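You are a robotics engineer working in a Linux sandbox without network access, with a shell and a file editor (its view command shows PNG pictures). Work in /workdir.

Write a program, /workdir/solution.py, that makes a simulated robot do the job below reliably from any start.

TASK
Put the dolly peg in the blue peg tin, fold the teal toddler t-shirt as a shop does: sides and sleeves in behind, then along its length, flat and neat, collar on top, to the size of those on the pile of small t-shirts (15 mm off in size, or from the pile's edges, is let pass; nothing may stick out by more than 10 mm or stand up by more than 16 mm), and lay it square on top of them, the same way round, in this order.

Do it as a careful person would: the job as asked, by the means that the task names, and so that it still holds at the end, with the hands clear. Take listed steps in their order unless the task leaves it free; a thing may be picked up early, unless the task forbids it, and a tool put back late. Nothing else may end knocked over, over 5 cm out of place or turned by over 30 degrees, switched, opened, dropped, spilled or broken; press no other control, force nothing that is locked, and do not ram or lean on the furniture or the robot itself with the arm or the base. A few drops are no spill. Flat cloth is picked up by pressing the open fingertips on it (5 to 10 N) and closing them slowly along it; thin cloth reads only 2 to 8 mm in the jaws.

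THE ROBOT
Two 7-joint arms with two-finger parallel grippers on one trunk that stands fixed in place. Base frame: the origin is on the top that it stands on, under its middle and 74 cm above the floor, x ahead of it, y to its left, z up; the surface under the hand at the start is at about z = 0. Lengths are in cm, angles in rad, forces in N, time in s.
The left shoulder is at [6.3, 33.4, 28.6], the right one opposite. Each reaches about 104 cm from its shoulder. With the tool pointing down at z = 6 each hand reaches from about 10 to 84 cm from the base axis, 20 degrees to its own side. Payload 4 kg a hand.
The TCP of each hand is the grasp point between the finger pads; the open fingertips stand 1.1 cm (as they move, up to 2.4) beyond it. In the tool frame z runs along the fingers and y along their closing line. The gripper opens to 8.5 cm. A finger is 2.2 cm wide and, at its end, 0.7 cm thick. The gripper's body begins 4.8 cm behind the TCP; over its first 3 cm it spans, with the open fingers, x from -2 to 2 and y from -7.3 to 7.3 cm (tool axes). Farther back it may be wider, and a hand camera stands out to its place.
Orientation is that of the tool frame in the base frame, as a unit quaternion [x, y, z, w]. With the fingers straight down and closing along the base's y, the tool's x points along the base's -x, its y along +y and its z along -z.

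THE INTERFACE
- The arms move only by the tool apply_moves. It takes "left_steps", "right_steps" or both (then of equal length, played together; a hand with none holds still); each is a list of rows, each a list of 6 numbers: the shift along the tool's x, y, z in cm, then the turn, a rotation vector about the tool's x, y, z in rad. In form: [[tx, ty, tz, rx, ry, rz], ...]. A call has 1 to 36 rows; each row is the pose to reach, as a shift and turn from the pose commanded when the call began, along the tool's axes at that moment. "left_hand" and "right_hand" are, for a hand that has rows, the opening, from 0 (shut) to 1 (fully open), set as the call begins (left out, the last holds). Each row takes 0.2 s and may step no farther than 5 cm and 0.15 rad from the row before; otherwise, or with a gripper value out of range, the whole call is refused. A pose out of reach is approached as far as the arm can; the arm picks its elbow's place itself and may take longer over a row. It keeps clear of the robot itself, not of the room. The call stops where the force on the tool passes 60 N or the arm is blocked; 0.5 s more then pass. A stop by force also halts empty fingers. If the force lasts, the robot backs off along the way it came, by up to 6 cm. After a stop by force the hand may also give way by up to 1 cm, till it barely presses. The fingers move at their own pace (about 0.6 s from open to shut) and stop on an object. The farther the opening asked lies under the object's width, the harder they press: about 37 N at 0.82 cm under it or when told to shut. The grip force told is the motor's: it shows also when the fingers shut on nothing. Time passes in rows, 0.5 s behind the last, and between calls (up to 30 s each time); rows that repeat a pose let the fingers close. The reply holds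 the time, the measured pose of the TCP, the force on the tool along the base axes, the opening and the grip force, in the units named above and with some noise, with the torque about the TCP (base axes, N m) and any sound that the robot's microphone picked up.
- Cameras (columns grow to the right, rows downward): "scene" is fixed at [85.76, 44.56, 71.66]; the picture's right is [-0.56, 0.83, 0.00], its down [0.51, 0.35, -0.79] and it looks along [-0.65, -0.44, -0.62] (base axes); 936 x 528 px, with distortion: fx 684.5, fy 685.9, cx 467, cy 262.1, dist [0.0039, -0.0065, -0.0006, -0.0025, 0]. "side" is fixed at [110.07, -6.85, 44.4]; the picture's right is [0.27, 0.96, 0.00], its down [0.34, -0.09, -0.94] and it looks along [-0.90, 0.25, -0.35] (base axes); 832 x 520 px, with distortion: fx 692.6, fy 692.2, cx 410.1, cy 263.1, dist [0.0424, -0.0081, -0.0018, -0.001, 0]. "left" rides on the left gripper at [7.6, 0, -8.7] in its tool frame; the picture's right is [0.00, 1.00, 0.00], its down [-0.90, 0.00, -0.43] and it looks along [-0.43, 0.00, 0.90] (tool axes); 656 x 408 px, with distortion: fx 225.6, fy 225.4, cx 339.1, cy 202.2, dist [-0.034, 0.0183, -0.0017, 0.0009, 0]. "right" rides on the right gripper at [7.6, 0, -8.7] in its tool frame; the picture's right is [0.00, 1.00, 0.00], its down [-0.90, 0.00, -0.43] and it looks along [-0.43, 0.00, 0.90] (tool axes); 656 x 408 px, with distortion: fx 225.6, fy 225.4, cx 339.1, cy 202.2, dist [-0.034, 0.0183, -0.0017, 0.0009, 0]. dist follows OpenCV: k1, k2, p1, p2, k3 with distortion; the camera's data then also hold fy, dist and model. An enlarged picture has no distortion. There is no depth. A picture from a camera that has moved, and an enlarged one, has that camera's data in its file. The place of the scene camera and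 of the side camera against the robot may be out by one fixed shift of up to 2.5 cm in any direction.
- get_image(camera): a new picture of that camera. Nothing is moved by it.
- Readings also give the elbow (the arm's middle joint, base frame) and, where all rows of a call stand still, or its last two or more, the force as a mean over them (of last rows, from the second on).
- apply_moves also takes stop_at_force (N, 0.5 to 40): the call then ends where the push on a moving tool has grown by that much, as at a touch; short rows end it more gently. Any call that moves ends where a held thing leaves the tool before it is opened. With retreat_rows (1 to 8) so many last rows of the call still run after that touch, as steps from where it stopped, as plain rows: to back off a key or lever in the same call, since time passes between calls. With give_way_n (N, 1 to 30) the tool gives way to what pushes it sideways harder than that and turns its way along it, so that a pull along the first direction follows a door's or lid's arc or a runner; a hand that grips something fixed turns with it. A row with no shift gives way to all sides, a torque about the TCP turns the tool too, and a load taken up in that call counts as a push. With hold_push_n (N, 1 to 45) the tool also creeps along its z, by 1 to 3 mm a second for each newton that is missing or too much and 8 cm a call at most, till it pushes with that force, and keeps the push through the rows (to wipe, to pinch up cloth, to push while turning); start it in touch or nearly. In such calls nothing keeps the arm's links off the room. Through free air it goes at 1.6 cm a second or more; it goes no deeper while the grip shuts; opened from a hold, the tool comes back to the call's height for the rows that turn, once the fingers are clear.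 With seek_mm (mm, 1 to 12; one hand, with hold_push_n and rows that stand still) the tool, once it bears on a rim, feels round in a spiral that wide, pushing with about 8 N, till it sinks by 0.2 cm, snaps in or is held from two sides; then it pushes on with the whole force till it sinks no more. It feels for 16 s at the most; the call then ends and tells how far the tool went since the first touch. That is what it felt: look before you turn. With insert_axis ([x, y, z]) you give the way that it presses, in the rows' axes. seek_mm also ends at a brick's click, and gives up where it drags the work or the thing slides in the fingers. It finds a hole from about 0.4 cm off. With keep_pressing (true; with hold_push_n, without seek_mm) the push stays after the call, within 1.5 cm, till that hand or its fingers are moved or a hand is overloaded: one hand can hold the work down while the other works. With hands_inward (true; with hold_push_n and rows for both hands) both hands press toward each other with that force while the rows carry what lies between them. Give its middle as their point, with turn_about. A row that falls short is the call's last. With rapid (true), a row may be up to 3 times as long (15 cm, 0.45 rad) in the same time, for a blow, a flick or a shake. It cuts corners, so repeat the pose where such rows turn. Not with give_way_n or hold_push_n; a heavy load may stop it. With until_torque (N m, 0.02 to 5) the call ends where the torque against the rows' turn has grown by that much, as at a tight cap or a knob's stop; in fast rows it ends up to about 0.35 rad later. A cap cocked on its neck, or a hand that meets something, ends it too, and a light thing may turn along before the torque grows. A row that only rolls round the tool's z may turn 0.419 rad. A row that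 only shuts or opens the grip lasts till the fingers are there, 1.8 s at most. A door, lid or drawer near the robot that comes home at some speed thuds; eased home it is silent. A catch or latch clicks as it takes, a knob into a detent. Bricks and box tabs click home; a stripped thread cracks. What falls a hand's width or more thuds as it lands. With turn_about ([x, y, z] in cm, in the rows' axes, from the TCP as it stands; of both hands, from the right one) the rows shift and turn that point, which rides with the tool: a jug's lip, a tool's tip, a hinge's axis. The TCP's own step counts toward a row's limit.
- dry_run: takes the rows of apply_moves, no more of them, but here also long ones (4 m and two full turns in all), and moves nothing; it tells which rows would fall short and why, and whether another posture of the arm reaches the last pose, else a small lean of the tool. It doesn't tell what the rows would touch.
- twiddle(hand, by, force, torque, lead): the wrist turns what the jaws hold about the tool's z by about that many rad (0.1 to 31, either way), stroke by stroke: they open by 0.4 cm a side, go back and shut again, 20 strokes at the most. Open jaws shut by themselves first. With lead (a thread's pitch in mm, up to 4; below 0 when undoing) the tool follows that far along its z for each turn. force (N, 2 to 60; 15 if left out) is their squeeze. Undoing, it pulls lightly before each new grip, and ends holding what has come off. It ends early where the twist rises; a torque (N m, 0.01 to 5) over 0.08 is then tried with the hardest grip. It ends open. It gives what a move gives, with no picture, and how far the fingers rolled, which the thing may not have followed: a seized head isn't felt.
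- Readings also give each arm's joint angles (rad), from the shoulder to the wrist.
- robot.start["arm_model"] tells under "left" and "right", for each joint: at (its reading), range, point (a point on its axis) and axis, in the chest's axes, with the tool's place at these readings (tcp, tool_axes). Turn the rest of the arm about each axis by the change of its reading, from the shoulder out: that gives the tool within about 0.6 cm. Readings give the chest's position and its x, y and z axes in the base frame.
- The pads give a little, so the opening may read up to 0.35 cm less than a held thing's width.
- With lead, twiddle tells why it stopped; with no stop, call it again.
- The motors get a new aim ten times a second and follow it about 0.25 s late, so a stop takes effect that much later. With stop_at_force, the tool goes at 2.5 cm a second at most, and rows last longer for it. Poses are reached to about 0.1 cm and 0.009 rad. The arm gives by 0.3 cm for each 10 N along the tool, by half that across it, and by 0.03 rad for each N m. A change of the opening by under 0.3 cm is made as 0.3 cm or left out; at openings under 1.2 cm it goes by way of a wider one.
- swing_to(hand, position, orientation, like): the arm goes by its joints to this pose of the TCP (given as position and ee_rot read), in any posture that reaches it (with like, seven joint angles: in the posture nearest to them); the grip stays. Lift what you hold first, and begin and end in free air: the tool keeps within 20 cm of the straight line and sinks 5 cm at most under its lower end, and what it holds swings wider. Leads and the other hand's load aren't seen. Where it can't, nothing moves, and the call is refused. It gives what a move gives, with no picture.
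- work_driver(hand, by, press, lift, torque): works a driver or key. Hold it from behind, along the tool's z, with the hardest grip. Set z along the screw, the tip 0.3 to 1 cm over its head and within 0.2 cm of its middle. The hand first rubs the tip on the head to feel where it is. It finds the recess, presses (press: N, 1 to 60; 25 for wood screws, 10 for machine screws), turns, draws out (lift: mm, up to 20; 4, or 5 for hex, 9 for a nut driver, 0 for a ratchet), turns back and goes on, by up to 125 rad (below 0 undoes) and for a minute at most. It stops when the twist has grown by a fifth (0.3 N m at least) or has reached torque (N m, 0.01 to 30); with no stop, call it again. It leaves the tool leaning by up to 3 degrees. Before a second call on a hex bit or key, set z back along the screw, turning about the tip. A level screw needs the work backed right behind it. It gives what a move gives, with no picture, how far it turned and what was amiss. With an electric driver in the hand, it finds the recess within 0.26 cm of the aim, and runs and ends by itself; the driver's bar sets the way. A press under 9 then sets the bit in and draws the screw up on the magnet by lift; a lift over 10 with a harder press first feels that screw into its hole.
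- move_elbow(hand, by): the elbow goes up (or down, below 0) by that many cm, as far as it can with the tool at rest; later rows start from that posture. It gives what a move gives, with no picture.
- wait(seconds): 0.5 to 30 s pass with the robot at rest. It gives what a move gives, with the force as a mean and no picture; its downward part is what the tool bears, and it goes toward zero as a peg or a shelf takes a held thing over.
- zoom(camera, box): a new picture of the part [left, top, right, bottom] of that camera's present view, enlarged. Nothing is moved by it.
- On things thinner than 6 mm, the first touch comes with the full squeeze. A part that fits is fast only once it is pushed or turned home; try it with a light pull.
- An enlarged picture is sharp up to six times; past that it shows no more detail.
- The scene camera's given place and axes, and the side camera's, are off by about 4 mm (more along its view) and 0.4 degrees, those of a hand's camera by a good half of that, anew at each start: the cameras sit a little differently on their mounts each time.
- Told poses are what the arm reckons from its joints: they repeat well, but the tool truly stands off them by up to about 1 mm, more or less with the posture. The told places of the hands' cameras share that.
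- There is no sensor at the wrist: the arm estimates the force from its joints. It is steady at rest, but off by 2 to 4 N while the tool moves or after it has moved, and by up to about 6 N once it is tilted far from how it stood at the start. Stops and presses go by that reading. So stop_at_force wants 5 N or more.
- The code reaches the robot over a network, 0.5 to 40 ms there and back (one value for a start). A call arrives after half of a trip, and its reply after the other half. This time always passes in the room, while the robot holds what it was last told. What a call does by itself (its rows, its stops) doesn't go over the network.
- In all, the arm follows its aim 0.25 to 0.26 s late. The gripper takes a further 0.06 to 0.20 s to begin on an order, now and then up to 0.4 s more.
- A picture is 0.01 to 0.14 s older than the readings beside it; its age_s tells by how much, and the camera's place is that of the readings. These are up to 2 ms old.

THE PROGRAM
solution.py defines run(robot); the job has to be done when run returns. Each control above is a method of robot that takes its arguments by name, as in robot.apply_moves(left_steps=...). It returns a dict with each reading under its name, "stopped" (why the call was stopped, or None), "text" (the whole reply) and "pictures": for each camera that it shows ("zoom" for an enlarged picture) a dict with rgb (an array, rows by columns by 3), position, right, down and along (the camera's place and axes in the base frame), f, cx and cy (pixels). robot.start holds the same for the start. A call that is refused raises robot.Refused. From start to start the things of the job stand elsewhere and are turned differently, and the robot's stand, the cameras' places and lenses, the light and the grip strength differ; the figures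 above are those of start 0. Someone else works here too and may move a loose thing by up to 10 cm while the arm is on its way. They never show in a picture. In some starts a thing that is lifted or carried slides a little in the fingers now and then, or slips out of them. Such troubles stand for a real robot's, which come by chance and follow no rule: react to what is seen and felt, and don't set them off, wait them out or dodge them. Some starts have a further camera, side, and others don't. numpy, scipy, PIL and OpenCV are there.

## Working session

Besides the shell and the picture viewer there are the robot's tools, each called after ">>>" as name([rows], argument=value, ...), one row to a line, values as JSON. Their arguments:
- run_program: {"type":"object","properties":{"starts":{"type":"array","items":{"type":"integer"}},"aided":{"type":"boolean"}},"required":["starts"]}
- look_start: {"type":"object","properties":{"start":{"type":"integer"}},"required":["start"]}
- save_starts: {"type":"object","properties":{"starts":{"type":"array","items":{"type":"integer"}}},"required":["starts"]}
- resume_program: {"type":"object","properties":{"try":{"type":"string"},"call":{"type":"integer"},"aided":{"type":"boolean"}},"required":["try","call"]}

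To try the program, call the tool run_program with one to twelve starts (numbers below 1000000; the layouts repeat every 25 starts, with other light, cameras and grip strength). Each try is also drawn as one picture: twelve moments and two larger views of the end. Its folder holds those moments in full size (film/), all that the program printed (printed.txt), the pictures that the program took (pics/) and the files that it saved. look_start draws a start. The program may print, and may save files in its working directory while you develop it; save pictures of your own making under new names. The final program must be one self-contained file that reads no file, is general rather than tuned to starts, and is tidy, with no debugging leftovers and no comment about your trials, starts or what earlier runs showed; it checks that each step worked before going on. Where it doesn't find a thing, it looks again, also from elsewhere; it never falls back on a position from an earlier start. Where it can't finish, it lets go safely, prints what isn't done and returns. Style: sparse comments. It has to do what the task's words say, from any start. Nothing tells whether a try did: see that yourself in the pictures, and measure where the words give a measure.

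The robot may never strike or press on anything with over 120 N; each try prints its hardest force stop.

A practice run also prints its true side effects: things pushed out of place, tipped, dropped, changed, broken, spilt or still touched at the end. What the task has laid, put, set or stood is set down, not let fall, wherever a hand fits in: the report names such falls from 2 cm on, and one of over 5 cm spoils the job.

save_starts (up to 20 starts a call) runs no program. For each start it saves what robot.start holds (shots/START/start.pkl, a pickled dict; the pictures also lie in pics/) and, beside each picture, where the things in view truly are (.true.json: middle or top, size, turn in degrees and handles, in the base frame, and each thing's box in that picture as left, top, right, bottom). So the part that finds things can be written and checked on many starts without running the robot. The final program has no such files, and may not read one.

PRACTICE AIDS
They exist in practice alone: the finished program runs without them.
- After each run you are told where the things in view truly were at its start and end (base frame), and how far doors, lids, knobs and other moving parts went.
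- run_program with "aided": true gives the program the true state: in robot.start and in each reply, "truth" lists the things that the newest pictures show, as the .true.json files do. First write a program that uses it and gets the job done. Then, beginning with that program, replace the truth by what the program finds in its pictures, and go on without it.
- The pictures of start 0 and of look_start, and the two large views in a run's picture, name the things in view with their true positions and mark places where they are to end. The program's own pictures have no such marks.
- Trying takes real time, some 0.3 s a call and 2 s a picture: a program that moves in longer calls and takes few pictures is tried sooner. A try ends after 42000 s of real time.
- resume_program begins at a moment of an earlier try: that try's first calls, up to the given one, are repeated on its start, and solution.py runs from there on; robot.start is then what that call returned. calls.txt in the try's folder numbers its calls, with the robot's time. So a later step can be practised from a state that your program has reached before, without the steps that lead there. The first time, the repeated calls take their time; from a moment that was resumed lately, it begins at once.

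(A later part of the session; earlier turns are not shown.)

```bash
cd /workdir && cat src/b_see.py src/c_shirt.py
```

```text
class Grid:
    """A patch of the level plane as seen from above: rows run along -x, columns along -y."""

    def __init__(self, centre, half, scale):
        self.scale = scale
        self.corner = xy(centre) + half
        self.shape = tuple(np.broadcast_to(np.round(2 * np.asarray(half) * scale).astype(int), 2))

    def places(self, cells):
        return self.corner - (np.asarray(cells) + 0.5) / self.scale

    def cells(self, places):
        return (self.corner - np.asarray(places)) * self.scale - 0.5

    def all_places(self):
        return self.places(np.moveaxis(np.indices(self.shape), 0, -1))

    def sample(self, field, places, outside):
        cells = np.moveaxis(self.cells(places), -1, 0)
        return ndimage.map_coordinates(field, cells, order=1, cval=outside, output=float)

    def disc(self, radius):
        n = 2 * max(1, round(radius * self.scale)) + 1
        return cv2.getStructuringElement(cv2.MORPH_ELLIPSE, (n, n))

    def opened(self, mask, radius):
        return cv2.morphologyEx(mask.astype(np.uint8), cv2.MORPH_OPEN, self.disc(radius)) > 0

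    def closed(self, mask, radius):
        return cv2.morphologyEx(mask.astype(np.uint8), cv2.MORPH_CLOSE, self.disc(radius)) > 0

    def grown(self, mask, radius):
        return cv2.dilate(mask.astype(np.uint8), self.disc(radius)) > 0

    def depth(self, mask):
        """Distance to the mask's edge, above zero inside it."""
        inside, outside = (cv2.distanceTransform(m.astype(np.uint8), cv2.DIST_L2, 0) for m in (mask, ~mask))
        return np.clip(np.where(mask, inside - 0.5, 0.5 - outside) / self.scale, -200, 200)

    def blobs(self, mask, least):
        labels, n = ndimage.label(mask)
        sizes = np.bincount(labels.ravel(), minlength=n + 1)[1:] / self.scale ** 2
        return [ndimage.binary_fill_holes(labels == i + 1) for i in np.argsort(-sizes) if sizes[i] >= least]

    def area(self, mask):
        return mask.sum() / self.scale ** 2

    def outline(self, mask):
        found = cv2.findContours(mask.astype(np.uint8), cv2.RETR_EXTERNAL, cv2.CHAIN_APPROX_NONE)[0]
        return self.places(max(found, key=len)[:, 0, ::-1])

    def middle(self, mask):
        return self.places(ndimage.center_of_mass(mask))

    def box(self, mask):
        """The least rectangle round the mask: its frame, headed along its length, and its width and length."""
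        centre, size, angle = cv2.minAreaRect(self.outline(mask).astype(np.float32))
        angle = math.radians(angle + (90 if size[1] > size[0] else 0))
        return Frame(np.array(centre), angle), np.sort(size) + 1 / self.scale

    def hull(self, mask):
        return self.filled(cv2.convexHull(self.outline(mask).astype(np.float32))[:, 0])

    def filled(self, polygon):
        mask = np.zeros(self.shape, np.uint8)
        return cv2.fillPoly(mask, [np.round(self.cells(polygon)[:, ::-1] * 16).astype(np.int32)], 1, shift=4) > 0


def tints(rgb):
    """Green against red, and blue against green."""
    f = np.log(rgb.astype(np.float32) + 2)
    return f[..., 1] - f[..., 0], f[..., 2] - f[..., 1]


class View:
    """A picture laid onto a grid at height z; its tints are told against the table's."""

    def __init__(self, picture, grid, z, table):
        self.grid = grid
        self.table_is = table  # DEV
        places = grid.all_places()
        uv = np.nan_to_num(project(picture, np.dstack([places, np.full(grid.shape, z)])), nan=-9).astype(np.float32)
        h, w = picture["rgb"].shape[:2]
        self.seen = (uv[..., 0] > 1) & (uv[..., 0] < w - 2) & (uv[..., 1] > 1) & (uv[..., 1] < h - 2)
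        self.rgb = cv2.remap(np.asarray(picture["rgb"], np.float32), uv[..., 0], uv[..., 1], cv2.INTER_LINEAR)
        soft = cv2.GaussianBlur(self.rgb, (0, 0), 1.0)
        u, v = tints(soft)
        self.u, self.v, self.light = u - table[0], v - table[1], soft[..., 1] / table[2]
        self.clipped = soft[..., 0] > 247

    def table(self):
        return self.seen & (self.u > -0.075) & ((self.u < 0.1) | self.clipped & (self.u < 0.25)) & (np.abs(self.v) < 0.17)

    def coloured(self):
        """Neither the table's colour nor the grey of the robot, nor a blend of the two."""
        return self.seen & (self.light > 0.25) & ((self.u < -0.11) | (np.abs(self.v - 1.55 * self.u) > 0.33))

    def teal(self):
        return self.seen & (self.u > 0.34) & (self.v > 0.45 * self.u) & (self.v < 1.05 * self.u) & (self.light > 0.15)

    def printed(self):
        """White or yellow, as the print on the shirt's front."""
        return self.seen & (self.light > 0.9) & (self.u > -0.05) & (self.u < 0.4) & ((self.u > 0.12) | (self.v < -0.15))

    def blue(self):
        return self.seen & (self.u > 0.08) & (self.v > 1.2 * self.u) & (2 * self.v - self.u > 0.76)

    def red(self):
        return self.seen & (self.u < -0.2) & (self.v > 0.2)


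def table_colour(picture):
    """The commonest wood colour of the top ahead of the robot, and how much of it is washed out."""
    rgb = View(picture, Grid((32, 0), np.array([22, 30]), 2), 0, (0, 0, 1)).rgb.reshape(-1, 3)
    u, v = tints(rgb)
    wood = (rgb[:, 1] > 40) & (u < 0.02) & (u > -0.45) & (v < -0.1)
    if wood.sum() < 200:
        return (-0.25, -0.43, 130.0), 1.0
    return (np.median(u[wood]), np.median(v[wood]), np.median(rgb[wood, 1])), float(np.mean(rgb[:, 1] > 245))


TABLE = Grid((35, 0), np.array([45, 70]), 2)
Thing = namedtuple("Thing", "frame size")


def rectangle(size):
    return np.array([[-1, 1], [1, 1], [1, -1], [-1, -1]]) * np.asarray(size) / 2


def patches(grid, mask, least):
    return grid.blobs(grid.closed(grid.opened(mask, 0.2), 0.4), least)


def find_tin(view, on_top):
    for mask in patches(view.grid, view.blue(), 40):
        frame, size = view.grid.box(mask)
        if 5 < size[0] < 14 and 11 < size[1] < 22 and np.percentile(view.v[mask], 90) > 0.59 and on_top(frame.centre):
            return Thing(frame, size)
    return None


def find_pile(view, on_top):
    """The top shirt of the pile, headed toward its collar, where the shoulders leave the corners bare."""
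    for mask in patches(view.grid, view.red(), 150):
        frame, size = view.grid.box(mask)
        if 15 < size[0] and size[1] < 24 and view.grid.area(mask) > 0.8 * size.prod() and on_top(frame.centre):
            bare = norm(view.grid.outline(mask)[:, None] - frame.place(rectangle(size))).min(0)
            quarter = int(np.argmax(np.minimum(bare, np.roll(bare, -1)) + [0.2, 0, 0.2, 0]))
            return Thing(Frame(frame.centre, frame.angle - quarter * math.pi / 2), size[::-1] if quarter % 2 else size)
    return None


def peg_kernels(scale, angle):
    """A peg's quarters as filters: light wood, a dark slot, and a shadow round it."""
    size = 12 * scale + 1
    across, length = np.moveaxis(Frame(0, angle).local(Grid((0, 0), size / scale / 2, 3 * scale).all_places()), -1, 0)
    beyond = np.maximum(np.abs(across) - 0.7, np.abs(length) - 4.5)
    shade = np.select([beyond > 0, (np.abs(across) < 0.17) & (length < 1)], [-0.5, -1.0], 1.0)
    for a, b in itertools.product((1, -1), repeat=2):
        part = (beyond < 0.7) & (a * across > 0) & (b * length > 0)
        kernel = np.where(part, shade - shade[part].mean(), 0).astype(np.float32)
        yield cv2.resize(kernel * 18 / np.abs(kernel).sum(), (size, size), interpolation=cv2.INTER_AREA)


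def find_peg(view, within):
    """The likeliest place of the peg, and its contrast."""
    grid, angles = view.grid, np.arange(48) * math.pi / 24
    light, wood = np.log(view.rgb[..., 1] + 2), view.table().astype(np.float32)
    share, ground = (cv2.GaussianBlur(f, (0, 0), 2 * grid.scale) for f in (wood, wood * light))
    light = np.clip(light - ground / (share + 1e-3), -0.7, 0.4)
    quarters = np.array([[cv2.filter2D(light, -1, k) for k in peg_kernels(grid.scale, a)] for a in angles])
    hidden = grid.opened(~view.seen | (view.light < 0.3), 0.5)
    scores = (2 * quarters.min(1) + quarters.mean(1)) / 3 * (within & (share > 0.7) & (grid.depth(hidden) < -2.5))
    best = np.unravel_index(scores.argmax(), scores.shape)
    return Frame(grid.places(best[1:]), angles[best[0]]), scores[best]


def find_shirt(view):
    """The teal patch, with its print."""
    grid = view.grid
    for teal in patches(grid, view.teal(), 60):
        return patches(grid, teal | grid.hull(teal) & view.printed(), 0)[0]
    return None


def relief(pictures, grid, levels):
    """The height at which the weave matches best between the pictures, at each place; nan where that is unclear."""
    def weave(picture, z):
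        light = np.log(View(picture, grid, z, (0, 0, 1)).rgb[..., 1] + 2)
        fine = cv2.GaussianBlur(light, (0, 0), 0.8) - cv2.GaussianBlur(light, (0, 0), 0.33 * grid.scale)
        return fine / np.sqrt(cv2.GaussianBlur(fine ** 2, (0, 0), 0.3 * grid.scale) + 1e-5)

    match = np.array([np.mean([cv2.GaussianBlur(a * b, (0, 0), 0.5 * grid.scale)
                               for a, b in itertools.combinations([weave(p, z) for p in pictures], 2)], 0) for z in levels])
    heights = levels[match.argmax(0)]
    smooth = np.abs(heights - ndimage.median_filter(heights, int(1.5 * grid.scale))) < 0.4
    sure = smooth & (match.max(0) > 0.3) & (ndimage.morphological_gradient(heights, 3) < 1)
    labels = ndimage.label(sure)[0]
    return np.where(sure & (np.bincount(labels.ravel())[labels] > 25 * grid.scale ** 2), heights, np.nan)


class Room:
    """What is known of the top: where it ends, what stands on it, and how much room there is at each place."""

    LOW, TALL = 4.3, 16.0

    def __init__(self, posts):
        self.to_posts = np.min([norm(TABLE.all_places() - p) for p in posts], 0) - 5.5
        self.inside = self.to_tin = self.to_pile = self.to_low = self.to_others = np.full(TABLE.shape, 99.0)
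        self.tin = self.pile = None
        self.others = np.zeros(TABLE.shape, bool)

    def learn(self, views):
        shirt = np.any([mask for mask in map(find_shirt, views) if mask is not None] + [self.inside > 999], 0)
        taken = np.any([TABLE.opened(v.coloured(), 0.5) for v in views], 0) & ~TABLE.grown(shirt, 1.5)
        bare = TABLE.closed(np.any([v.table() for v in views], 0) & ~taken | shirt, 0.5)
        parts = TABLE.blobs(TABLE.opened(bare, 1.5), 500)
        if not parts:
            raise Trouble("the table top is not made out")
        top = TABLE.hull(parts[0])
        self.inside, self.others = TABLE.depth(top), top & ~bare & (self.to_posts > 8)
        for view in views:
            self.follow(view)

    def on_top(self, p):
        return TABLE.sample(np.minimum(self.inside + 2, self.to_posts - 2), [p], -99)[0] > 0

    def follow(self, view, least=3.0):
        """Keeps track of the tin and the pile, if they are seen whole and have moved by at least that much."""
        def newer(old, new):
            if not (old and new and least):
                return new or old
            return new if norm(new.frame.centre - old.frame.centre) >= least and norm(np.sort(new.size) - np.sort(old.size)) < 1.8 else old

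        self.tin, self.pile = newer(self.tin, find_tin(view, self.on_top)), newer(self.pile, find_pile(view, self.on_top))
        self.to_tin, self.to_pile = (-TABLE.depth(TABLE.filled(thing.frame.place(rectangle(thing.size + 0.6)))) if thing
                                     else np.full(TABLE.shape, 99.0) for thing in (self.tin, self.pile))
        self.to_low = np.minimum(self.to_tin, self.to_pile)
        self.others &= self.to_low > 4
        self.to_others = -TABLE.depth(TABLE.opened(self.others, 1.0))

    def hazards(self):
        """How bad each place is for cloth to be drawn over, where it catches on things, and to be left lying on."""
        snags = np.clip(2.5 - np.min([self.to_low, self.to_posts + 1, self.to_others - 2], 0), 0, 4.5) ** 2
        beyond, behind = (np.clip(1.5 - distance, 0, 9) ** 2 for distance in (self.inside, TABLE.all_places()[..., 0]))
        return 0.3 * snags, 0.1 * beyond + 0.03 * behind

    def footing(self, points):
        """How bad it is to plan a pinch at these points, given that the cloth may come to lie a little off."""
        clear = np.min([self.inside + 1, self.to_tin, np.maximum(self.to_pile, 1.5 - self.to_pile), self.to_others], 0)
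        return TABLE.sample(np.clip(5.5 - clear, 0, 6) ** 2 + 3 * (self.to_pile < 0), points, 40).sum(-1)

    def ground(self, places):
        """The height of cloth that is draped over the low things."""
        return np.clip(self.LOW - 0.4 - 1.2 * TABLE.sample(self.to_low, places, 99), 0, self.LOW - 0.4)

    def stood_on(self, keys):
        """The keys of a move, raised where its pinch is on the pile or its fingers pass over the low things."""
        on_pile = TABLE.sample(self.to_pile, keys[1][..., :2], 99) < 0.5
        rises = [on_pile * (self.LOW - 0.2)] * 2
        rises += [(TABLE.sample(self.to_low, q[..., :2], 99) < 4) * np.maximum(0, self.LOW + 0.9 - q[..., 2]) for q in keys[2:]]
        return [q + pose((0, 0), rise, 0) for q, rise in zip(keys, rises)]

    def headroom(self, points):
        low, others = (TABLE.sample(field, points[..., :2], 99) for field in (self.to_low, self.to_others))
        z = points[..., 2]
        return np.min([z + 0.5, np.maximum(z - self.LOW, low - 1), np.maximum(z - self.TALL, others)], 0)


HEM, CUFF = np.array([14.5, -18.5]), np.array([22.4, 10.0])
HEM_OUT, CUFF_OUT = unit([1.0, -1.0]), unit([1.0, 0.2])
HALF = np.array([HEM, (14.3, 3.8), (18.0, 3.0), CUFF, (12.3, 15.8), (5.9, 18.6), (4.8, 19.8), (2.5, 18.7), (0, 18.4)])
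PATTERN = np.vstack([HALF, HALF[-2::-1] * [-1, 1]])
SHEET = Grid((0, 0), 60, 4)
PATTERN_DEPTH = SHEET.depth(SHEET.filled(PATTERN)) - 0.1
Tip = namedtuple("Tip", "point out merit")
Block = namedtuple("Block", "frame size ragged")


def dense(polygon, step):
    return np.vstack([np.linspace(a, b, int(norm(b - a) / step) + 1, endpoint=False)
                      for a, b in zip(polygon, np.roll(polygon, -1, 0))])


class Crease(namedtuple("Crease", "angle offset")):
    """A line across the pattern; what lies beyond it is turned over."""

    def beyond(self, p):
        return dot(p, along(self.angle)) - self.offset

    def mirrored(self, p):
        return p - 2 * self.beyond(p)[..., None] * along(self.angle)

    def folded(self, p):
        return np.where(self.beyond(p)[..., None] > 0, self.mirrored(p), p)

    def depth(self, p):
        layers = SHEET.sample(PATTERN_DEPTH, [p, self.mirrored(p)], -30)
        return np.minimum(-self.beyond(p), layers.max(0))


NO_CREASE = Crease(0.0, 50.0)


class Lie(namedtuple("Lie", "frame crease misfit")):
    """How the shirt lies, if it is flat but for one crease."""

    def place(self, p):
        return self.frame.place(self.crease.folded(p))

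    def under(self, place):
        """The points of the pattern that lie at a place, one for each layer."""
        p = self.frame.local(place)
        layers = np.array([p, self.crease.mirrored(p)])
        depths = SHEET.sample(PATTERN_DEPTH, layers, -30)
        return layers[depths >= min(-1.5, depths.max())]

    def covered(self, p):
        """How deep the pattern's point p lies inside the other layer."""
        return SHEET.sample(PATTERN_DEPTH, [self.crease.mirrored(p)], -30)[0]


class Catalogue:
    """The pattern's outlines under all single creases, to be matched at any turn."""

    RADII, TURNS = np.arange(4, 28, 1.5), np.arange(72) * math.pi / 36

    def __init__(self):
        self.polar = self.RADII[:, None, None] * along(self.TURNS)
        cells = Grid((0, 0), 30, 1).all_places()
        self.creases = [Crease(a, d) for a in self.TURNS[::2] for d in np.arange(0, 24, 2.0)]
        self.middles = [cells[c.depth(cells) > 0].mean(0) for c in self.creases]
        self.shapes = np.array([self.signature(c.depth(m + self.polar)) for c, m in zip(self.creases, self.middles)])

    def signature(self, depth):
        return np.clip(depth, -2, 2) * np.sqrt(self.RADII)[:, None]

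    def guesses(self, cloth, count):
        seen = self.signature(cloth.depth(Frame(cloth.middle, 0.0).place(self.polar)))
        overlap = np.fft.irfft((np.fft.rfft(seen) * np.fft.rfft(self.shapes).conj()).sum(1))
        cost = (self.shapes ** 2).sum((1, 2)) - 2 * overlap.max(1)
        for i in np.argsort(cost)[:count]:
            angle = self.TURNS[overlap[i].argmax()]
            yield np.r_[cloth.middle - Frame(0, angle).way(self.middles[i]), angle, self.creases[i]]


class Cloth:
    """The shirt as seen from above."""

    def __init__(self, view, mask):
        self.view = view  # DEV
        self.grid, self.mask, self.places = view.grid, mask, view.grid.all_places()
        self.area, self.middle = self.grid.area(mask), self.grid.middle(mask)
        self.edge, self.field = self.grid.outline(mask), self.grid.depth(mask)
        self.shade = ndimage.gaussian_gradient_magnitude(np.log(view.rgb[..., 1] + 2), 0.15 * self.grid.scale) * self.grid.scale
        self.red = self.grid.opened(view.red(), 0.4)
        self.print_area = self.grid.area(self.grid.opened(view.printed() & (self.field > 0.5), 0.25))

    def depth(self, p):
        return self.grid.sample(self.field, p, -20)

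    def extreme(self, way, near, within):
        """The point of the outline that lies farthest along way, near a place."""
        gaps = norm(self.edge - near)
        edge = self.edge[gaps <= max(within, gaps.min())]
        reach = edge @ way
        return edge[reach > reach.max() - 0.15].mean(0)

    def rim(self, near, inward):
        """Where the cloth begins, going inward past a place."""
        line = near + np.linspace(-3, 4, 71)[:, None] * inward
        inside = self.depth(line) > 0
        return line[inside.argmax()] if inside.any() else near

    def tip(self, way, near, within):
        """A corner of the outline. A sharp one with no other edges near it is likely a single layer."""
        point = self.extreme(way, near, within)
        gaps = norm(self.places - point)
        out = unit(point - self.places[self.mask & (gaps < 3.5)].mean(0))
        inner = self.shade[(self.field > 0.55) & (gaps < 4)]
        rough = np.percentile(inner, 90) if len(inner) else 1.0
        return Tip(point, out, -10 * max(self.mask[gaps < 3].mean(), 0.24) - 3 * rough)

    def tips(self):
        disc = self.grid.disc(3.0).astype(np.float32)
        share = self.grid.sample(cv2.filter2D(self.mask.astype(np.float32), -1, disc / disc.sum()), self.edge, 1)
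        found = []
        for p in self.edge[np.argsort(share)[:np.count_nonzero(share < 0.42)]]:
            if all(norm(p - tip.point) > 4 for tip in found):
                found.append(self.tip(unit(p - self.places[self.mask & (norm(self.places - p) < 3.5)].mean(0)), p, 1.5))
        return found

    def lie(self, catalogue):
        edge, rim = self.edge[::6], dense(PATTERN, 1.5)

        def misses(x):
            frame, crease = Frame(x[:2], x[2]), Crease(*x[3:])
            return np.r_[crease.depth(frame.local(edge)), np.minimum(self.depth(frame.place(crease.folded(rim))), 0)]

        fits = [optimize.least_squares(misses, x, loss="cauchy", f_scale=0.5, x_scale=[1, 1, 0.05, 0.05, 1], max_nfev=30)
                for x in catalogue.guesses(self, 14)]
        best = min(fits, key=lambda fit: fit.cost)
        x = best.x
        crease = Crease(*x[3:]) if Crease(*x[3:]).beyond(PATTERN).max() > 2.5 else NO_CREASE
        return Lie(Frame(x[:2], x[2]), crease, np.minimum(np.abs(best.fun), 3).sum() / len(edge))

    def block(self, angle):
        """The folded shirt as a rectangle headed about that way, and how far anything sticks out of it."""
        for _ in range(3):
            frame = Frame(self.middle, angle)
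            x, y = frame.local(self.edge).T
            band = (y > y.min() + 2) & (y < y.max() - 4.5)
            sides = [band & (k * x > 0) for k in (-1, 1)]
            if min(side.sum() for side in sides) < 20:
                return Block(frame, np.zeros(2), 99.0)
            angle -= np.mean([np.polyfit(y[side], x[side], 1)[0] for side in sides])
        low = np.array([np.median(x[sides[0]]), np.median(y[(y < 0) & (np.abs(x) < 0.7 * x.max())])])
        high = np.array([np.median(x[sides[1]]), y.max()])
        ragged = max(low[0] - x.min(), x.max() - high[0], low[1] - y.min())
        return Block(Frame(frame.place((low + high) / 2), frame.angle), high - low, ragged)
```

```bash
cd /workdir && cat src/z_dbg.py src/e9.py src/e10.py src/v2.txt src/v3.txt src/x4.txt; cat dev/stk.py dev/seq.sh dev/fin.py
```

```text
import time,os,re,pickle
T0=time.time()
def dev_model():
    return pickle.load(open('/workdir/shots/0/start.pkl','rb'))
def log(*a):
    with open('log.txt','a') as f: print(*a,file=f)
def startno():
    m=re.search(r'start(\d+)',os.getcwd()); return int(m.group(1)) if m else -1
def tru(b):
    return {t['name']:t for t in b.last.get('truth') or []}
def tee(b):
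    return tru(b).get('teal toddler t-shirt')
def show(b,tag):
    L=b.last; t=tee(b)
    s=f"[{time.time()-T0:5.0f}r {L['time']:5.1f}s] {tag} {'STOP ' if L['stopped'] else ''}"
    for h in SIDES:
        s+=f" | {h[0]} {[round(v,1) for v in L[h+'_position']]} w{L[h+'_width']} g{L[h+'_gripper_force']} F{L[h+'_ft_force']}"
    if t: s+=f"\n        tee {t['own_corners']} neck {t['neck']} top {t['top_z']} open {t['lies_open']}".replace(', ',',')
    extra=[l for l in L['text'].split('\n') if not re.match(r'(time|left_|right_|chest|left joints|right joints)',l)]
    extra=[l[:200] for l in extra if 'as much as was asked' not in l]
    if extra: s+='\n        '+' / '.join(extra)
    log(s)
def snap(b,*cams):
    for c in cams or ('scene','side'):
        try: b.picture(c)
        except b.robot.Refused: pass
def keep(name,obj):
    pickle.dump(obj,open(name+'.pkl','wb'))
VARIANTS={}
LIMIT=(11,5400)
def fm(a,n=1): return np.round(np.asarray(a,float),n).tolist()
def instrument():
    G=globals(); G.update(VARIANTS.get(startno(),{})); log('variant',VARIANTS.get(startno()))
    S={'top':0,'ops':0}
    go,swing,can=Bot.go,Bot.swing,Bot.can
    def go2(self,paths,*a,**k):
        ok=go(self,paths,*a,**k)
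        if not ok: show(self,'   GO CUT')
        return ok
    def swing2(self,s,q):
        ok=swing(self,s,q)
        if not ok or self.last['time']>25: log('   swing',s,fm(q),ok)
        return ok
    def can2(self,paths):
        ok=can(self,paths)
        if not ok: log('   CANNOT',self.verdict[:400].replace('\n',' / '),{s:fm(p[-1]) for s,p in paths.items()})
        return ok
    Bot.go,Bot.swing,Bot.can=go2,swing2,can2
    pinch,carry,let_go,handle=Worker.pinch,Worker.carry,Worker.let_go,Worker.handle
    def pinch2(self,poses,opening):
        ok=pinch(self,poses,opening); show(self.bot,f' pinch {ok} '+str({s:fm(q,2) for s,q in poses.items()}))
        log('        joints',[self.bot.last[s+'_joint angles'] for s in SIDES]); return ok
    def carry2(self,paths):
        ok=carry(self,paths); show(self.bot,f' carry {ok} '+str({s:fm(p[-1],2) for s,p in paths.items()})); return ok
    Worker.pinch,Worker.carry=pinch2,carry2
    pat=Worker.pat
    def pat2(self,places,way,floor):
        ok=pat(self,places,way,floor); t=tee(self.bot); log(f'   pat {ok} {len(places)}',t and t['top_z']); return ok
    Worker.pat=pat2
    see,make,moves,lie=ShirtWork.see,ShirtWork.make,ShirtWork.moves,Cloth.lie
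    def lie2(self,c):
        if not hasattr(self,'_lie'): self._lie=lie(self,c)
        return self._lie
    Cloth.lie=lie2
    def see2(self):
        c=see(self); S['top']+=1; b=c.block(self.angle); g=c.grid; im=np.clip(c.view.rgb,0,255).astype(np.uint8)[...,::-1].copy()
        show(self.worker.bot,f'SEE {S["top"]} {self.stage}')
        msg=f'        area {c.area:.0f} print {c.print_area:.0f} block {fm(b.frame.centre)} {math.degrees(b.frame.angle):.1f} size {fm(b.size)} ragged {b.ragged:.1f}'
        t=tee(self.worker.bot)
        px=lambda p:np.round(g.cells(p)[...,::-1]).astype(np.int32)
        raw=im.copy()
        if self.stage not in('packet','stacked','pressed'):
            l=c.lie(self.catalogue); msg+=f'\n        lie {fm(l.frame.centre)} {math.degrees(l.frame.angle):.0f} crease {math.degrees(wrap(l.crease.angle)):.1f} {l.crease.offset:.1f} misfit {l.misfit:.2f}'
            if l.misfit<1.5:
                for p in px(l.place(dense(PATTERN,1.0))): cv2.circle(im,tuple(map(int,p)),1,(0,0,255),-1)
        if self.stage in ON_PILE:
            msg+=f'\n        corners vs pile {fm(self.pile.frame.local(b.frame.place(rectangle(b.size)))-rectangle(self.size))}'
            cv2.polylines(im,[px(self.pile.frame.place(rectangle(self.size)))],True,(0,255,255),1)
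        log(msg)
        cv2.imwrite(f'top{S["top"]}_{self.stage}.jpg',im,[1,92])
        keep(f'view{S["top"]}',dict(rgb=raw,corner=g.corner,scale=g.scale,mask=np.packbits(c.mask),shape=g.shape,truth=self.worker.bot.last.get('truth'),colours=self.worker.colours,colour=c.view.table_is,stage=self.stage,angle=self.angle))
        return c
    KINDS=[f'arm{i}' for i in range(5,19)]+[f'body{i}' for i in range(7,19)]+[f'own{i}' for i in range(10,19)]+[f'room{i}' for i in range(10,19)]+['near','far','wrist','out','elbow','twist','lean']
    def moves2(self,stage,keys,frames,middle,costs=0.0):
        if S['ops']>=LIMIT[0] or time.time()-T0>LIMIT[1]: raise Trouble('dev limit')
        self.planner.tried.clear(); r=moves(self,stage,keys,frames,middle,costs)
        if not r:
            f,p=min(self.planner.tried,key=lambda t:t[0].max()); i,j=np.unravel_index(f.argmax(),f.shape)
            log(f'   NO ROUTE {stage}',fm(f.max()),'cross' if j==0 else 'LR'[(j-1)//51]+':'+KINDS[(j-1)%51],'key',i,'of',len(p),fm(p[i]))
        else: log(f'   plan {stage} {len(r)} routes cost {r[0].cost:.1f}','' if np.ndim(costs)==0 else f'best: total {self.parts[1][0]:.0f} own {self.parts[2][0]:.0f} later {self.parts[3][0]:.0f}',f'cpu {time.process_time():.0f}')
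        return r
    def make2(self,ms,*a):
        if not ms: return False
        t=time.time(); log(f'MOVE {ms[0].stage}'); ok=make(self,ms,*a); S['ops']+=ok
        if not ok: log('   NO ROUTE (refused)')
        else: log(f'   -> {self.stage} angle {math.degrees(self.angle):.0f} place {fm(self.place)} took {time.time()-t:.0f}r', {k.split()[1]:(v['centre'][:2],v['yaw']) for k,v in tru(self.worker.bot).items() if k in('blue peg tin','folded red t-shirt')})
        return ok
    ShirtWork.see,ShirtWork.make,ShirtWork.moves=see2,make2,moves2
    pmove,pin,loc=PegWork.move,PegWork.in_tin,Worker.locate
    def pmove2(self,peg):
        log('peg seen',fm(peg.centre),round(math.degrees(peg.angle)),'true',tru(self.bot).get('dolly peg')); ok=pmove(self,peg); show(self.bot,f'peg move {ok}'); return ok
    def pin2(self):
        ok=pin(self); log('in tin',ok); return ok
    def loc2(self,name,finder):
        r=loc(self,name,finder); t=tru(self.bot).get({'tin':'blue peg tin','pile':'folded red t-shirt'}[name]) or {}
        log(f'{name} {fm(r[0].frame.centre,2)} {math.degrees(r[0].frame.angle):.1f} {fm(r[0].size)} true {t.get("centre")} {t.get("yaw")} {t.get("size")}'); return r
    PegWork.move,PegWork.in_tin,Worker.locate=pmove2,pin2,loc2
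run0=run
def run(robot):
    instrument()
    try: run0(robot)
    except Exception:
        import traceback; log(traceback.format_exc()); print('CRASH')
    log('end',round(time.time()-T0))
def setup(robot,n,stage,angle,place,pile0=None):
    instrument()
    W=Worker(robot); f=f'/workdir/cache/{n}.pkl'
    un=lambda t:(tuple(t.frame),t.size); th=lambda t:Thing(Frame(*t[0]),t[1])
    if os.path.exists(f):
        room,W.colours,W.eyes,tin,pile=pickle.load(open(f,'rb')); W.room.__dict__.update(room); W.room.tin,W.room.pile=th(tin),th(pile)
    else:
        W.survey()
        if pile0: W.room.pile=Thing(Frame(np.array(pile0[:2]),math.radians(pile0[2])),np.array([17.3,19.0])); W.room.follow(W.view(W.look(STATIONS[0]),TABLE,3.2),99)
        else: W.locate('pile',find_pile)
        pickle.dump(({k:v for k,v in W.room.__dict__.items() if k not in('tin','pile')},W.colours,W.eyes,un(W.room.tin),un(W.room.pile)),open(f,'wb'))
    S=ShirtWork.__new__(ShirtWork); S.worker,S.room,S.planner=W,W.room,W.planner
    S.catalogue=Catalogue(); S.place=np.array(place,float); S.pile=W.room.pile
    S.tin=TinWork(PegWork(W)); S.size=S.pile.size+(0.7,1.1); S.width,S.length=S.size-GROWTH; S.stage,S.angle=stage,math.radians(angle)
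    return W,S
NP=[0]
def save(rgb,tag):
    NP[0]+=1; im=np.ascontiguousarray(np.asarray(rgb)[...,::-1]); im=cv2.resize(im,(480,300),interpolation=cv2.INTER_AREA)
    cv2.putText(im,tag,(3,14),0,.5,(0,0,0),3); cv2.putText(im,tag,(3,14),0,.5,(0,255,255),1); cv2.imwrite(f'k{NP[0]:03d}.jpg',im,[1,90])
def peek(b,tag,sides=SIDES):
    for s in sides: save(b.robot.zoom(camera=s,box=[239,170,439,295])['pictures']['zoom']['rgb'],f'{tag} {s[0]} w{b.width(s)}')
def far(b,tag,p,r=18,cams=('side',)):
    st=pickle.load(open(f'/workdir/runs/cams{startno()}.pkl','rb')) if os.path.exists(f'/workdir/runs/cams{startno()}.pkl') else None
    if st is None:
        st={}
        for c in ('side','scene'):
            try: st[c]=b.picture(c)
            except b.robot.Refused: pass
        pickle.dump(st,open(f'/workdir/runs/cams{startno()}.pkl','wb'))
    for c in cams:
        pic=st.get(c) or st['scene']; c=c if c in st else 'scene'; uv=project(pic,p); R=r*pic['f']/norm(np.array(p)-pic['position']); h,w=pic['rgb'].shape[:2]
        u,v=np.clip(uv[0],R,w-R),np.clip(uv[1],R*.625,h-R*.625)
        save(b.robot.zoom(camera=c,box=[int(u-R),int(v-R*.625),int(u+R),int(v+R*.625)])['pictures']['zoom']['rgb'],tag)
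def watch(W):
    b=W.bot; pinch,carry,let_go=Worker.pinch,Worker.carry,Worker.let_go
    mid=lambda sides:np.mean([b.cmd[s][:3] for s in sides],0)
    def pinch2(self,poses):
        ok=pinch(self,poses); peek(b,'pinch',poses); return ok
    def carry2(self,paths):
        ok=carry(self,paths); peek(b,'end',paths); far(b,'end',mid(paths)); return ok
    def let_go2(self,sides,*a,**k):
        p=mid(sides); let_go(self,sides,*a,**k); far(b,'left',p)
    Worker.pinch,Worker.carry,Worker.let_go=pinch2,carry2,let_go2
def pop():
    L=open('/workdir/q.txt').read().strip().split('\n'); open('/workdir/q.txt','w').write('\n'.join(L[1:])); log('Q',L[0]); return eval(L[0])
def run(robot):
    try: experiment(robot)
    except Exception:
        import traceback; log(traceback.format_exc()); print('CRASH',traceback.format_exc())
    log('end',round(time.time()-T0))
LIMIT=(26,5400)
LIMIT=(24,4300)
TV=[(0,5),(0.13,5),(0.26,5),(0.26,10),(0.38,5),(0,10)]
_oof=ShirtWork.open_or_fold
def oof(self,cloth):
    lie=cloth.lie(self.catalogue); G=globals(); rng=self.__dict__.setdefault('rng',np.random.default_rng(startno()))
    if lie.misfit<1.2 and cloth.area>720:
        tips={s:self.side_tips(cloth,lie,s) for s in BOTH}
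        miss={s:norm([t.point for t in tips[s]]-lie.place(CORNERS*(s,1))) for s in BOTH}
        cover={s:np.array([lie.covered(p) for p in CORNERS*(s,1)]) for s in BOTH}
        ok=[s for s in BOTH if cover[s][0]<-1 and cover[s][1]<1 and miss[s][0]<3.5]
        if ok:
            side=min(ok,key=lambda s:miss[s].max()+rng.uniform(0,1.5)); hold=hold_corners(cloth,tips[side]); span=self.span(lie,hold)
            self.n=getattr(self,'n',startno())+1; tilt,G['DRAG']=TV[self.n%len(TV)]
            lead=(-side if cloth.print_area>12 else side)*(1 if rng.random()<.7 else -1)
            held=(SIDE_RIMS[0]+EDGE_INSET*SIDE_IN+np.outer((0,span),unit(CUFF-HEM)))*(lead,1)
            way=-along(heading(SIDE_IN)+tilt)*(lead,1); depth=42-8*tilt; a0=rng.uniform(0,6.3)
            keys=lambda f:laying(hold,f.place(held),f.way([way]),depth)
            later=lambda f:self.outlook(pinching(hold_side(f,lead)))+1.5*(1+np.cos(f.angle[:,0]-a0))
            log('VAR',tilt,DRAG,'miss',fm(miss[side]))
            done=self.make(self.lays('open',hold,[(PATTERN,1)],keys,later,(0,0))); G['DRAG']=5
            if done: return
    _oof(self,cloth)
ShirtWork.open_or_fold=oof
ShirtWork.first_fold=lambda *a:[]
def pts(b):
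    t=tee(b); return np.array(t['own_corners']+[t['neck']]),t['top_z']
def pats(W,S,hand,down=(0,0),slide=(0,0),up=(0,0),depth=-0.2,step=3,hover=5.5,detail=False,dwell=2,spots=None,turn=0):
    b=W.bot; f=S.pile.frame; side=SIDES[hand]
    places=f.place(spots or [(-5.5,-5),(0,-5),(5.5,-5),(5.5,2),(0,2),(-5.5,2)]); floor=Room.LOW-0.2
    keys=[pose([p],floor+z,f.angle+math.pi/2+turn) for p in places for z in (hover,0,hover)]
    r=W.approach([r for r in W.planner.routes(keys) if r.hands==(hand,)],PAT_JAWS)
    P=r.poses[:,hand]; b.picture(side); p0,z0=pts(b); path=[]
    for top,low in zip(P[0::3],P[1::3]):
        low=raised(low,depth); D,L,U=(pose(v,0,0) for v in (down,slide,up))
        one=[top-D,raised(low,2.9)-D,low]+[low+L]*(dwell-1)+[raised(low,2.9)+L+U,top+L+U]
        if detail:
            b.go({side:one[:1]},step=step); a=b.measured(side)-b.cmd[side]; b.go({side:one[1:2+dwell]},step=step); m=b.measured(side)-b.cmd[side]; F=b.last[side+'_ft_force']; b.go({side:one[2+dwell:]},step=step)
            p1,_=pts(b); log('    pat',fm(f.local(low[:2])),'top err',fm(a[:3],2),'low err',fm(m,2),'F',F,'moved',fm((p1-p0).mean(0),2))
        else: path+=one
    if path: b.go({side:path},step=step)
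    b.picture(side); p1,z1=pts(b)
    log(f'[{time.time()-T0:.0f}r] hand {hand} down {down} slide {slide} up {up} depth {depth} step {step} hover {hover} dwell {dwell} turn {turn} lean {norm(P[:,4:]).max():.2f}: moved',fm((p1-p0).mean(0)[:2],2),'each',fm((p1-p0)[:,:2]),'top',z0,z1)
def highs(W,S,n=8,margin=(1.5,3.5)):
    frame=S.pile.frame; bounds=S.pile.size/2-margin
    grid,heights=W.heights(frame.centre,14,Room.LOW+np.arange(-1.5,7,0.1)); places=frame.local(grid.all_places())
    over=np.where((np.abs(places)<S.size/2-0.7).all(-1),np.nan_to_num(heights)-Room.LOW+0.2,0); over=ndimage.grey_opening(over,footprint=grid.disc(0.4))
    log('        thickness',fm(over.max()),'median',fm(np.median(over[over>0]))); NP[0]+=1; keep(f'relief{NP[0]}',(grid.corner,heights,over)); spots=[]
    while over.max()>2.1 and len(spots)<n:
        spot=places[np.unravel_index(over.argmax(),over.shape)]; over[(np.abs(places-spot)<(2.0,3.5)).all(-1)]=0; spots.append(np.clip(spot,-bounds,bounds))
    return sorted(spots,key=heading)
def experiment(robot):
    W,S=setup(robot,454,'stacked',102.4,(42.6,-12.4),(42.57,-12.37,102.4))
    for k in pop():
        if k=='see': S.see()
        else:
            if k.pop('auto',0): k['spots']=highs(W,S); log('   spots',fm(k['spots']))
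            pats(W,S,**k)
    highs(W,S); S.see()
import sys,glob,re,ast,math,numpy as np
print('start  pile hd | turn | foot x,y  top x,y  rot | size  rag | packet | pinch lean(x,y) a,b | end lean a,b | yawdev | widths')
for run in sys.argv[1].split(','):
  for d in sorted(glob.glob(f'/workdir/runs/{run}_start*')):
    T=open(d+'/log.txt').read(); parts=re.split(r'\n(?=\[[^\n]*SEE )',T)
    for k,(a,b) in enumerate(zip(parts[1:],parts[2:]),1):
        if not re.search(r'SEE \d+ packet',a) or not re.search(r'SEE \d+ stacked',b): continue
        pl=re.findall(r'\npile \[(.*?)\] ([-\d.]+)',a)
        if not pl: continue
        hd=math.radians(float(pl[-1][1])); pc=np.array(eval(pl[-1][0]))
        m=re.search(r'block (\[.*?\]) ([-\d.]+) size (\[.*?\]) ragged ([\d.]+)',a); n=re.search(r'block (\[.*?\]) ([-\d.]+) size (\[.*?\]) ragged ([\d.]+)',b)
        c=np.array(eval(re.search(r'vs pile (\[\[.*\]\])',b).group(1))); ph=math.radians(float(m.group(2)))
        pp=re.findall(r'pinch True (\{.*?\})(.*)',a)[-1]; P=ast.literal_eval(pp[0]); Q=ast.literal_eval(re.findall(r'carry True (\{.*?\})',a)[-1])
        W=dict(zip(('left','right'),map(float,re.findall(r' w([\d.]+) ',pp[1]))))
        loc=lambda v,h:np.array([v[0]*math.sin(h)-v[1]*math.cos(h),v[0]*math.cos(h)+v[1]*math.sin(h)])
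        o=sorted(Q,key=lambda s:loc(np.array(Q[s][:2])-pc,hd)[0])
        f=lambda v:','.join(f'{x:5.2f}' for x in v)
        rot=(float(n.group(2))-math.degrees(hd)+180)%360-180
        nx=parts[k+2] if k+2<len(parts) else ''; pr=re.search(r'SEE \d+ pressed',nx) and re.search(r'size (\[.*?\]) ragged ([\d.]+)',nx)
        yd=[((Q[s][3]-hd)%math.pi-math.pi/2)-((P[s][3]-ph)%math.pi-math.pi/2) for s in o]
        print(run,d[-3:],f"{math.degrees(hd)%360:3.0f} {math.degrees(Q['left'][3]-P['left'][3]):4.0f} | {c[2:].mean(0)[0]:4.1f},{c[2:].mean(0)[1]:4.1f} {c[:2].mean(0)[0]:4.1f},{c[:2].mean(0)[1]:4.1f} {rot:4.1f} | {n.group(3)} {n.group(4)} | {m.group(3)} |",
          ' '.join(s[0]+f(loc(P[s][4:],ph)*(-1,1)) for s in o),'|',' '.join(f(loc(Q[s][4:],hd)) for s in o),'|',f(yd),'|',f([W[s] for s in o]),(pr.group(1)+pr.group(2)) if pr else '')
cd /workdir; for d in $(ls -d runs/$1_start* | sort -t t -k3 -n); do echo -n "${d##*start}: "; grep -E "^MOVE|NO ROUTE|pinch False|carry False|^end|Error" $d/log.txt | sed -E 's/.*pinch False.*/(p!)/; s/.*carry False.*/(c!)/; s/MOVE //; s/ +NO ROUTE.*/NR/' | tr '\n' ' '; tail -1 $d/printed.txt | cut -c1-60; done
import sys,glob,pickle,re,numpy as np,math
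for run in sys.argv[1].split(','):
  for d in sorted(glob.glob(f'/workdir/runs/{run}_start*')):
    L=open(d+'/log.txt').read()
    for f in sorted(glob.glob(d+'/top*_stacked.jpg')+glob.glob(d+'/top*_pressed.jpg'),key=lambda f:int(re.search(r'top(\d+)',f).group(1))):
        n=re.search(r'top(\d+)',f).group(1); v=pickle.load(open(f'{d}/view{n}.pkl','rb')); T={t['name']:t for t in v['truth'] or []}
        blk=L[L.index(f'SEE {n} '):][:1200]; m=re.search(r'block (\[.*?\]) ([-\d.]+) size (\[.*?\]) ragged ([\d.]+)',blk); c=np.array(eval(re.search(r'vs pile (\[\[.*\]\])',blk).group(1)))
        s=f"{d[-3:]} {n:>2} {v['stage'][:5]} me {m.group(3)} r{m.group(4)} off {c.mean(0).round(1).tolist()} max {np.abs(c).max()}"
        t,r,k=T.get('teal toddler t-shirt'),T.get('folded red t-shirt'),T.get('folded cream t-shirt')
        if '-v' in sys.argv: print(t); sys.exit()
        if t and r:
            a=math.radians(r['yaw']); loc=lambda p:(np.array([[math.cos(a),math.sin(a)],[-math.sin(a),math.cos(a)]])@(np.array(p[:2])-r['centre'][:2])).round(1).tolist()
            s+=f" | blk {loc(eval(m.group(1)))} da {(float(m.group(2))-r['yaw']-90+180)%360-180:.0f} tee {loc(t['centre'])} {sorted(map(loc,t['corners']),key=lambda p:math.atan2(p[1],p[0]))} top {t['top_z']}"
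            if k: s+=f" cream {loc(k['centre'])} {k['yaw']-r['yaw']:.0f}"
        print(s.replace(', ',','))
```

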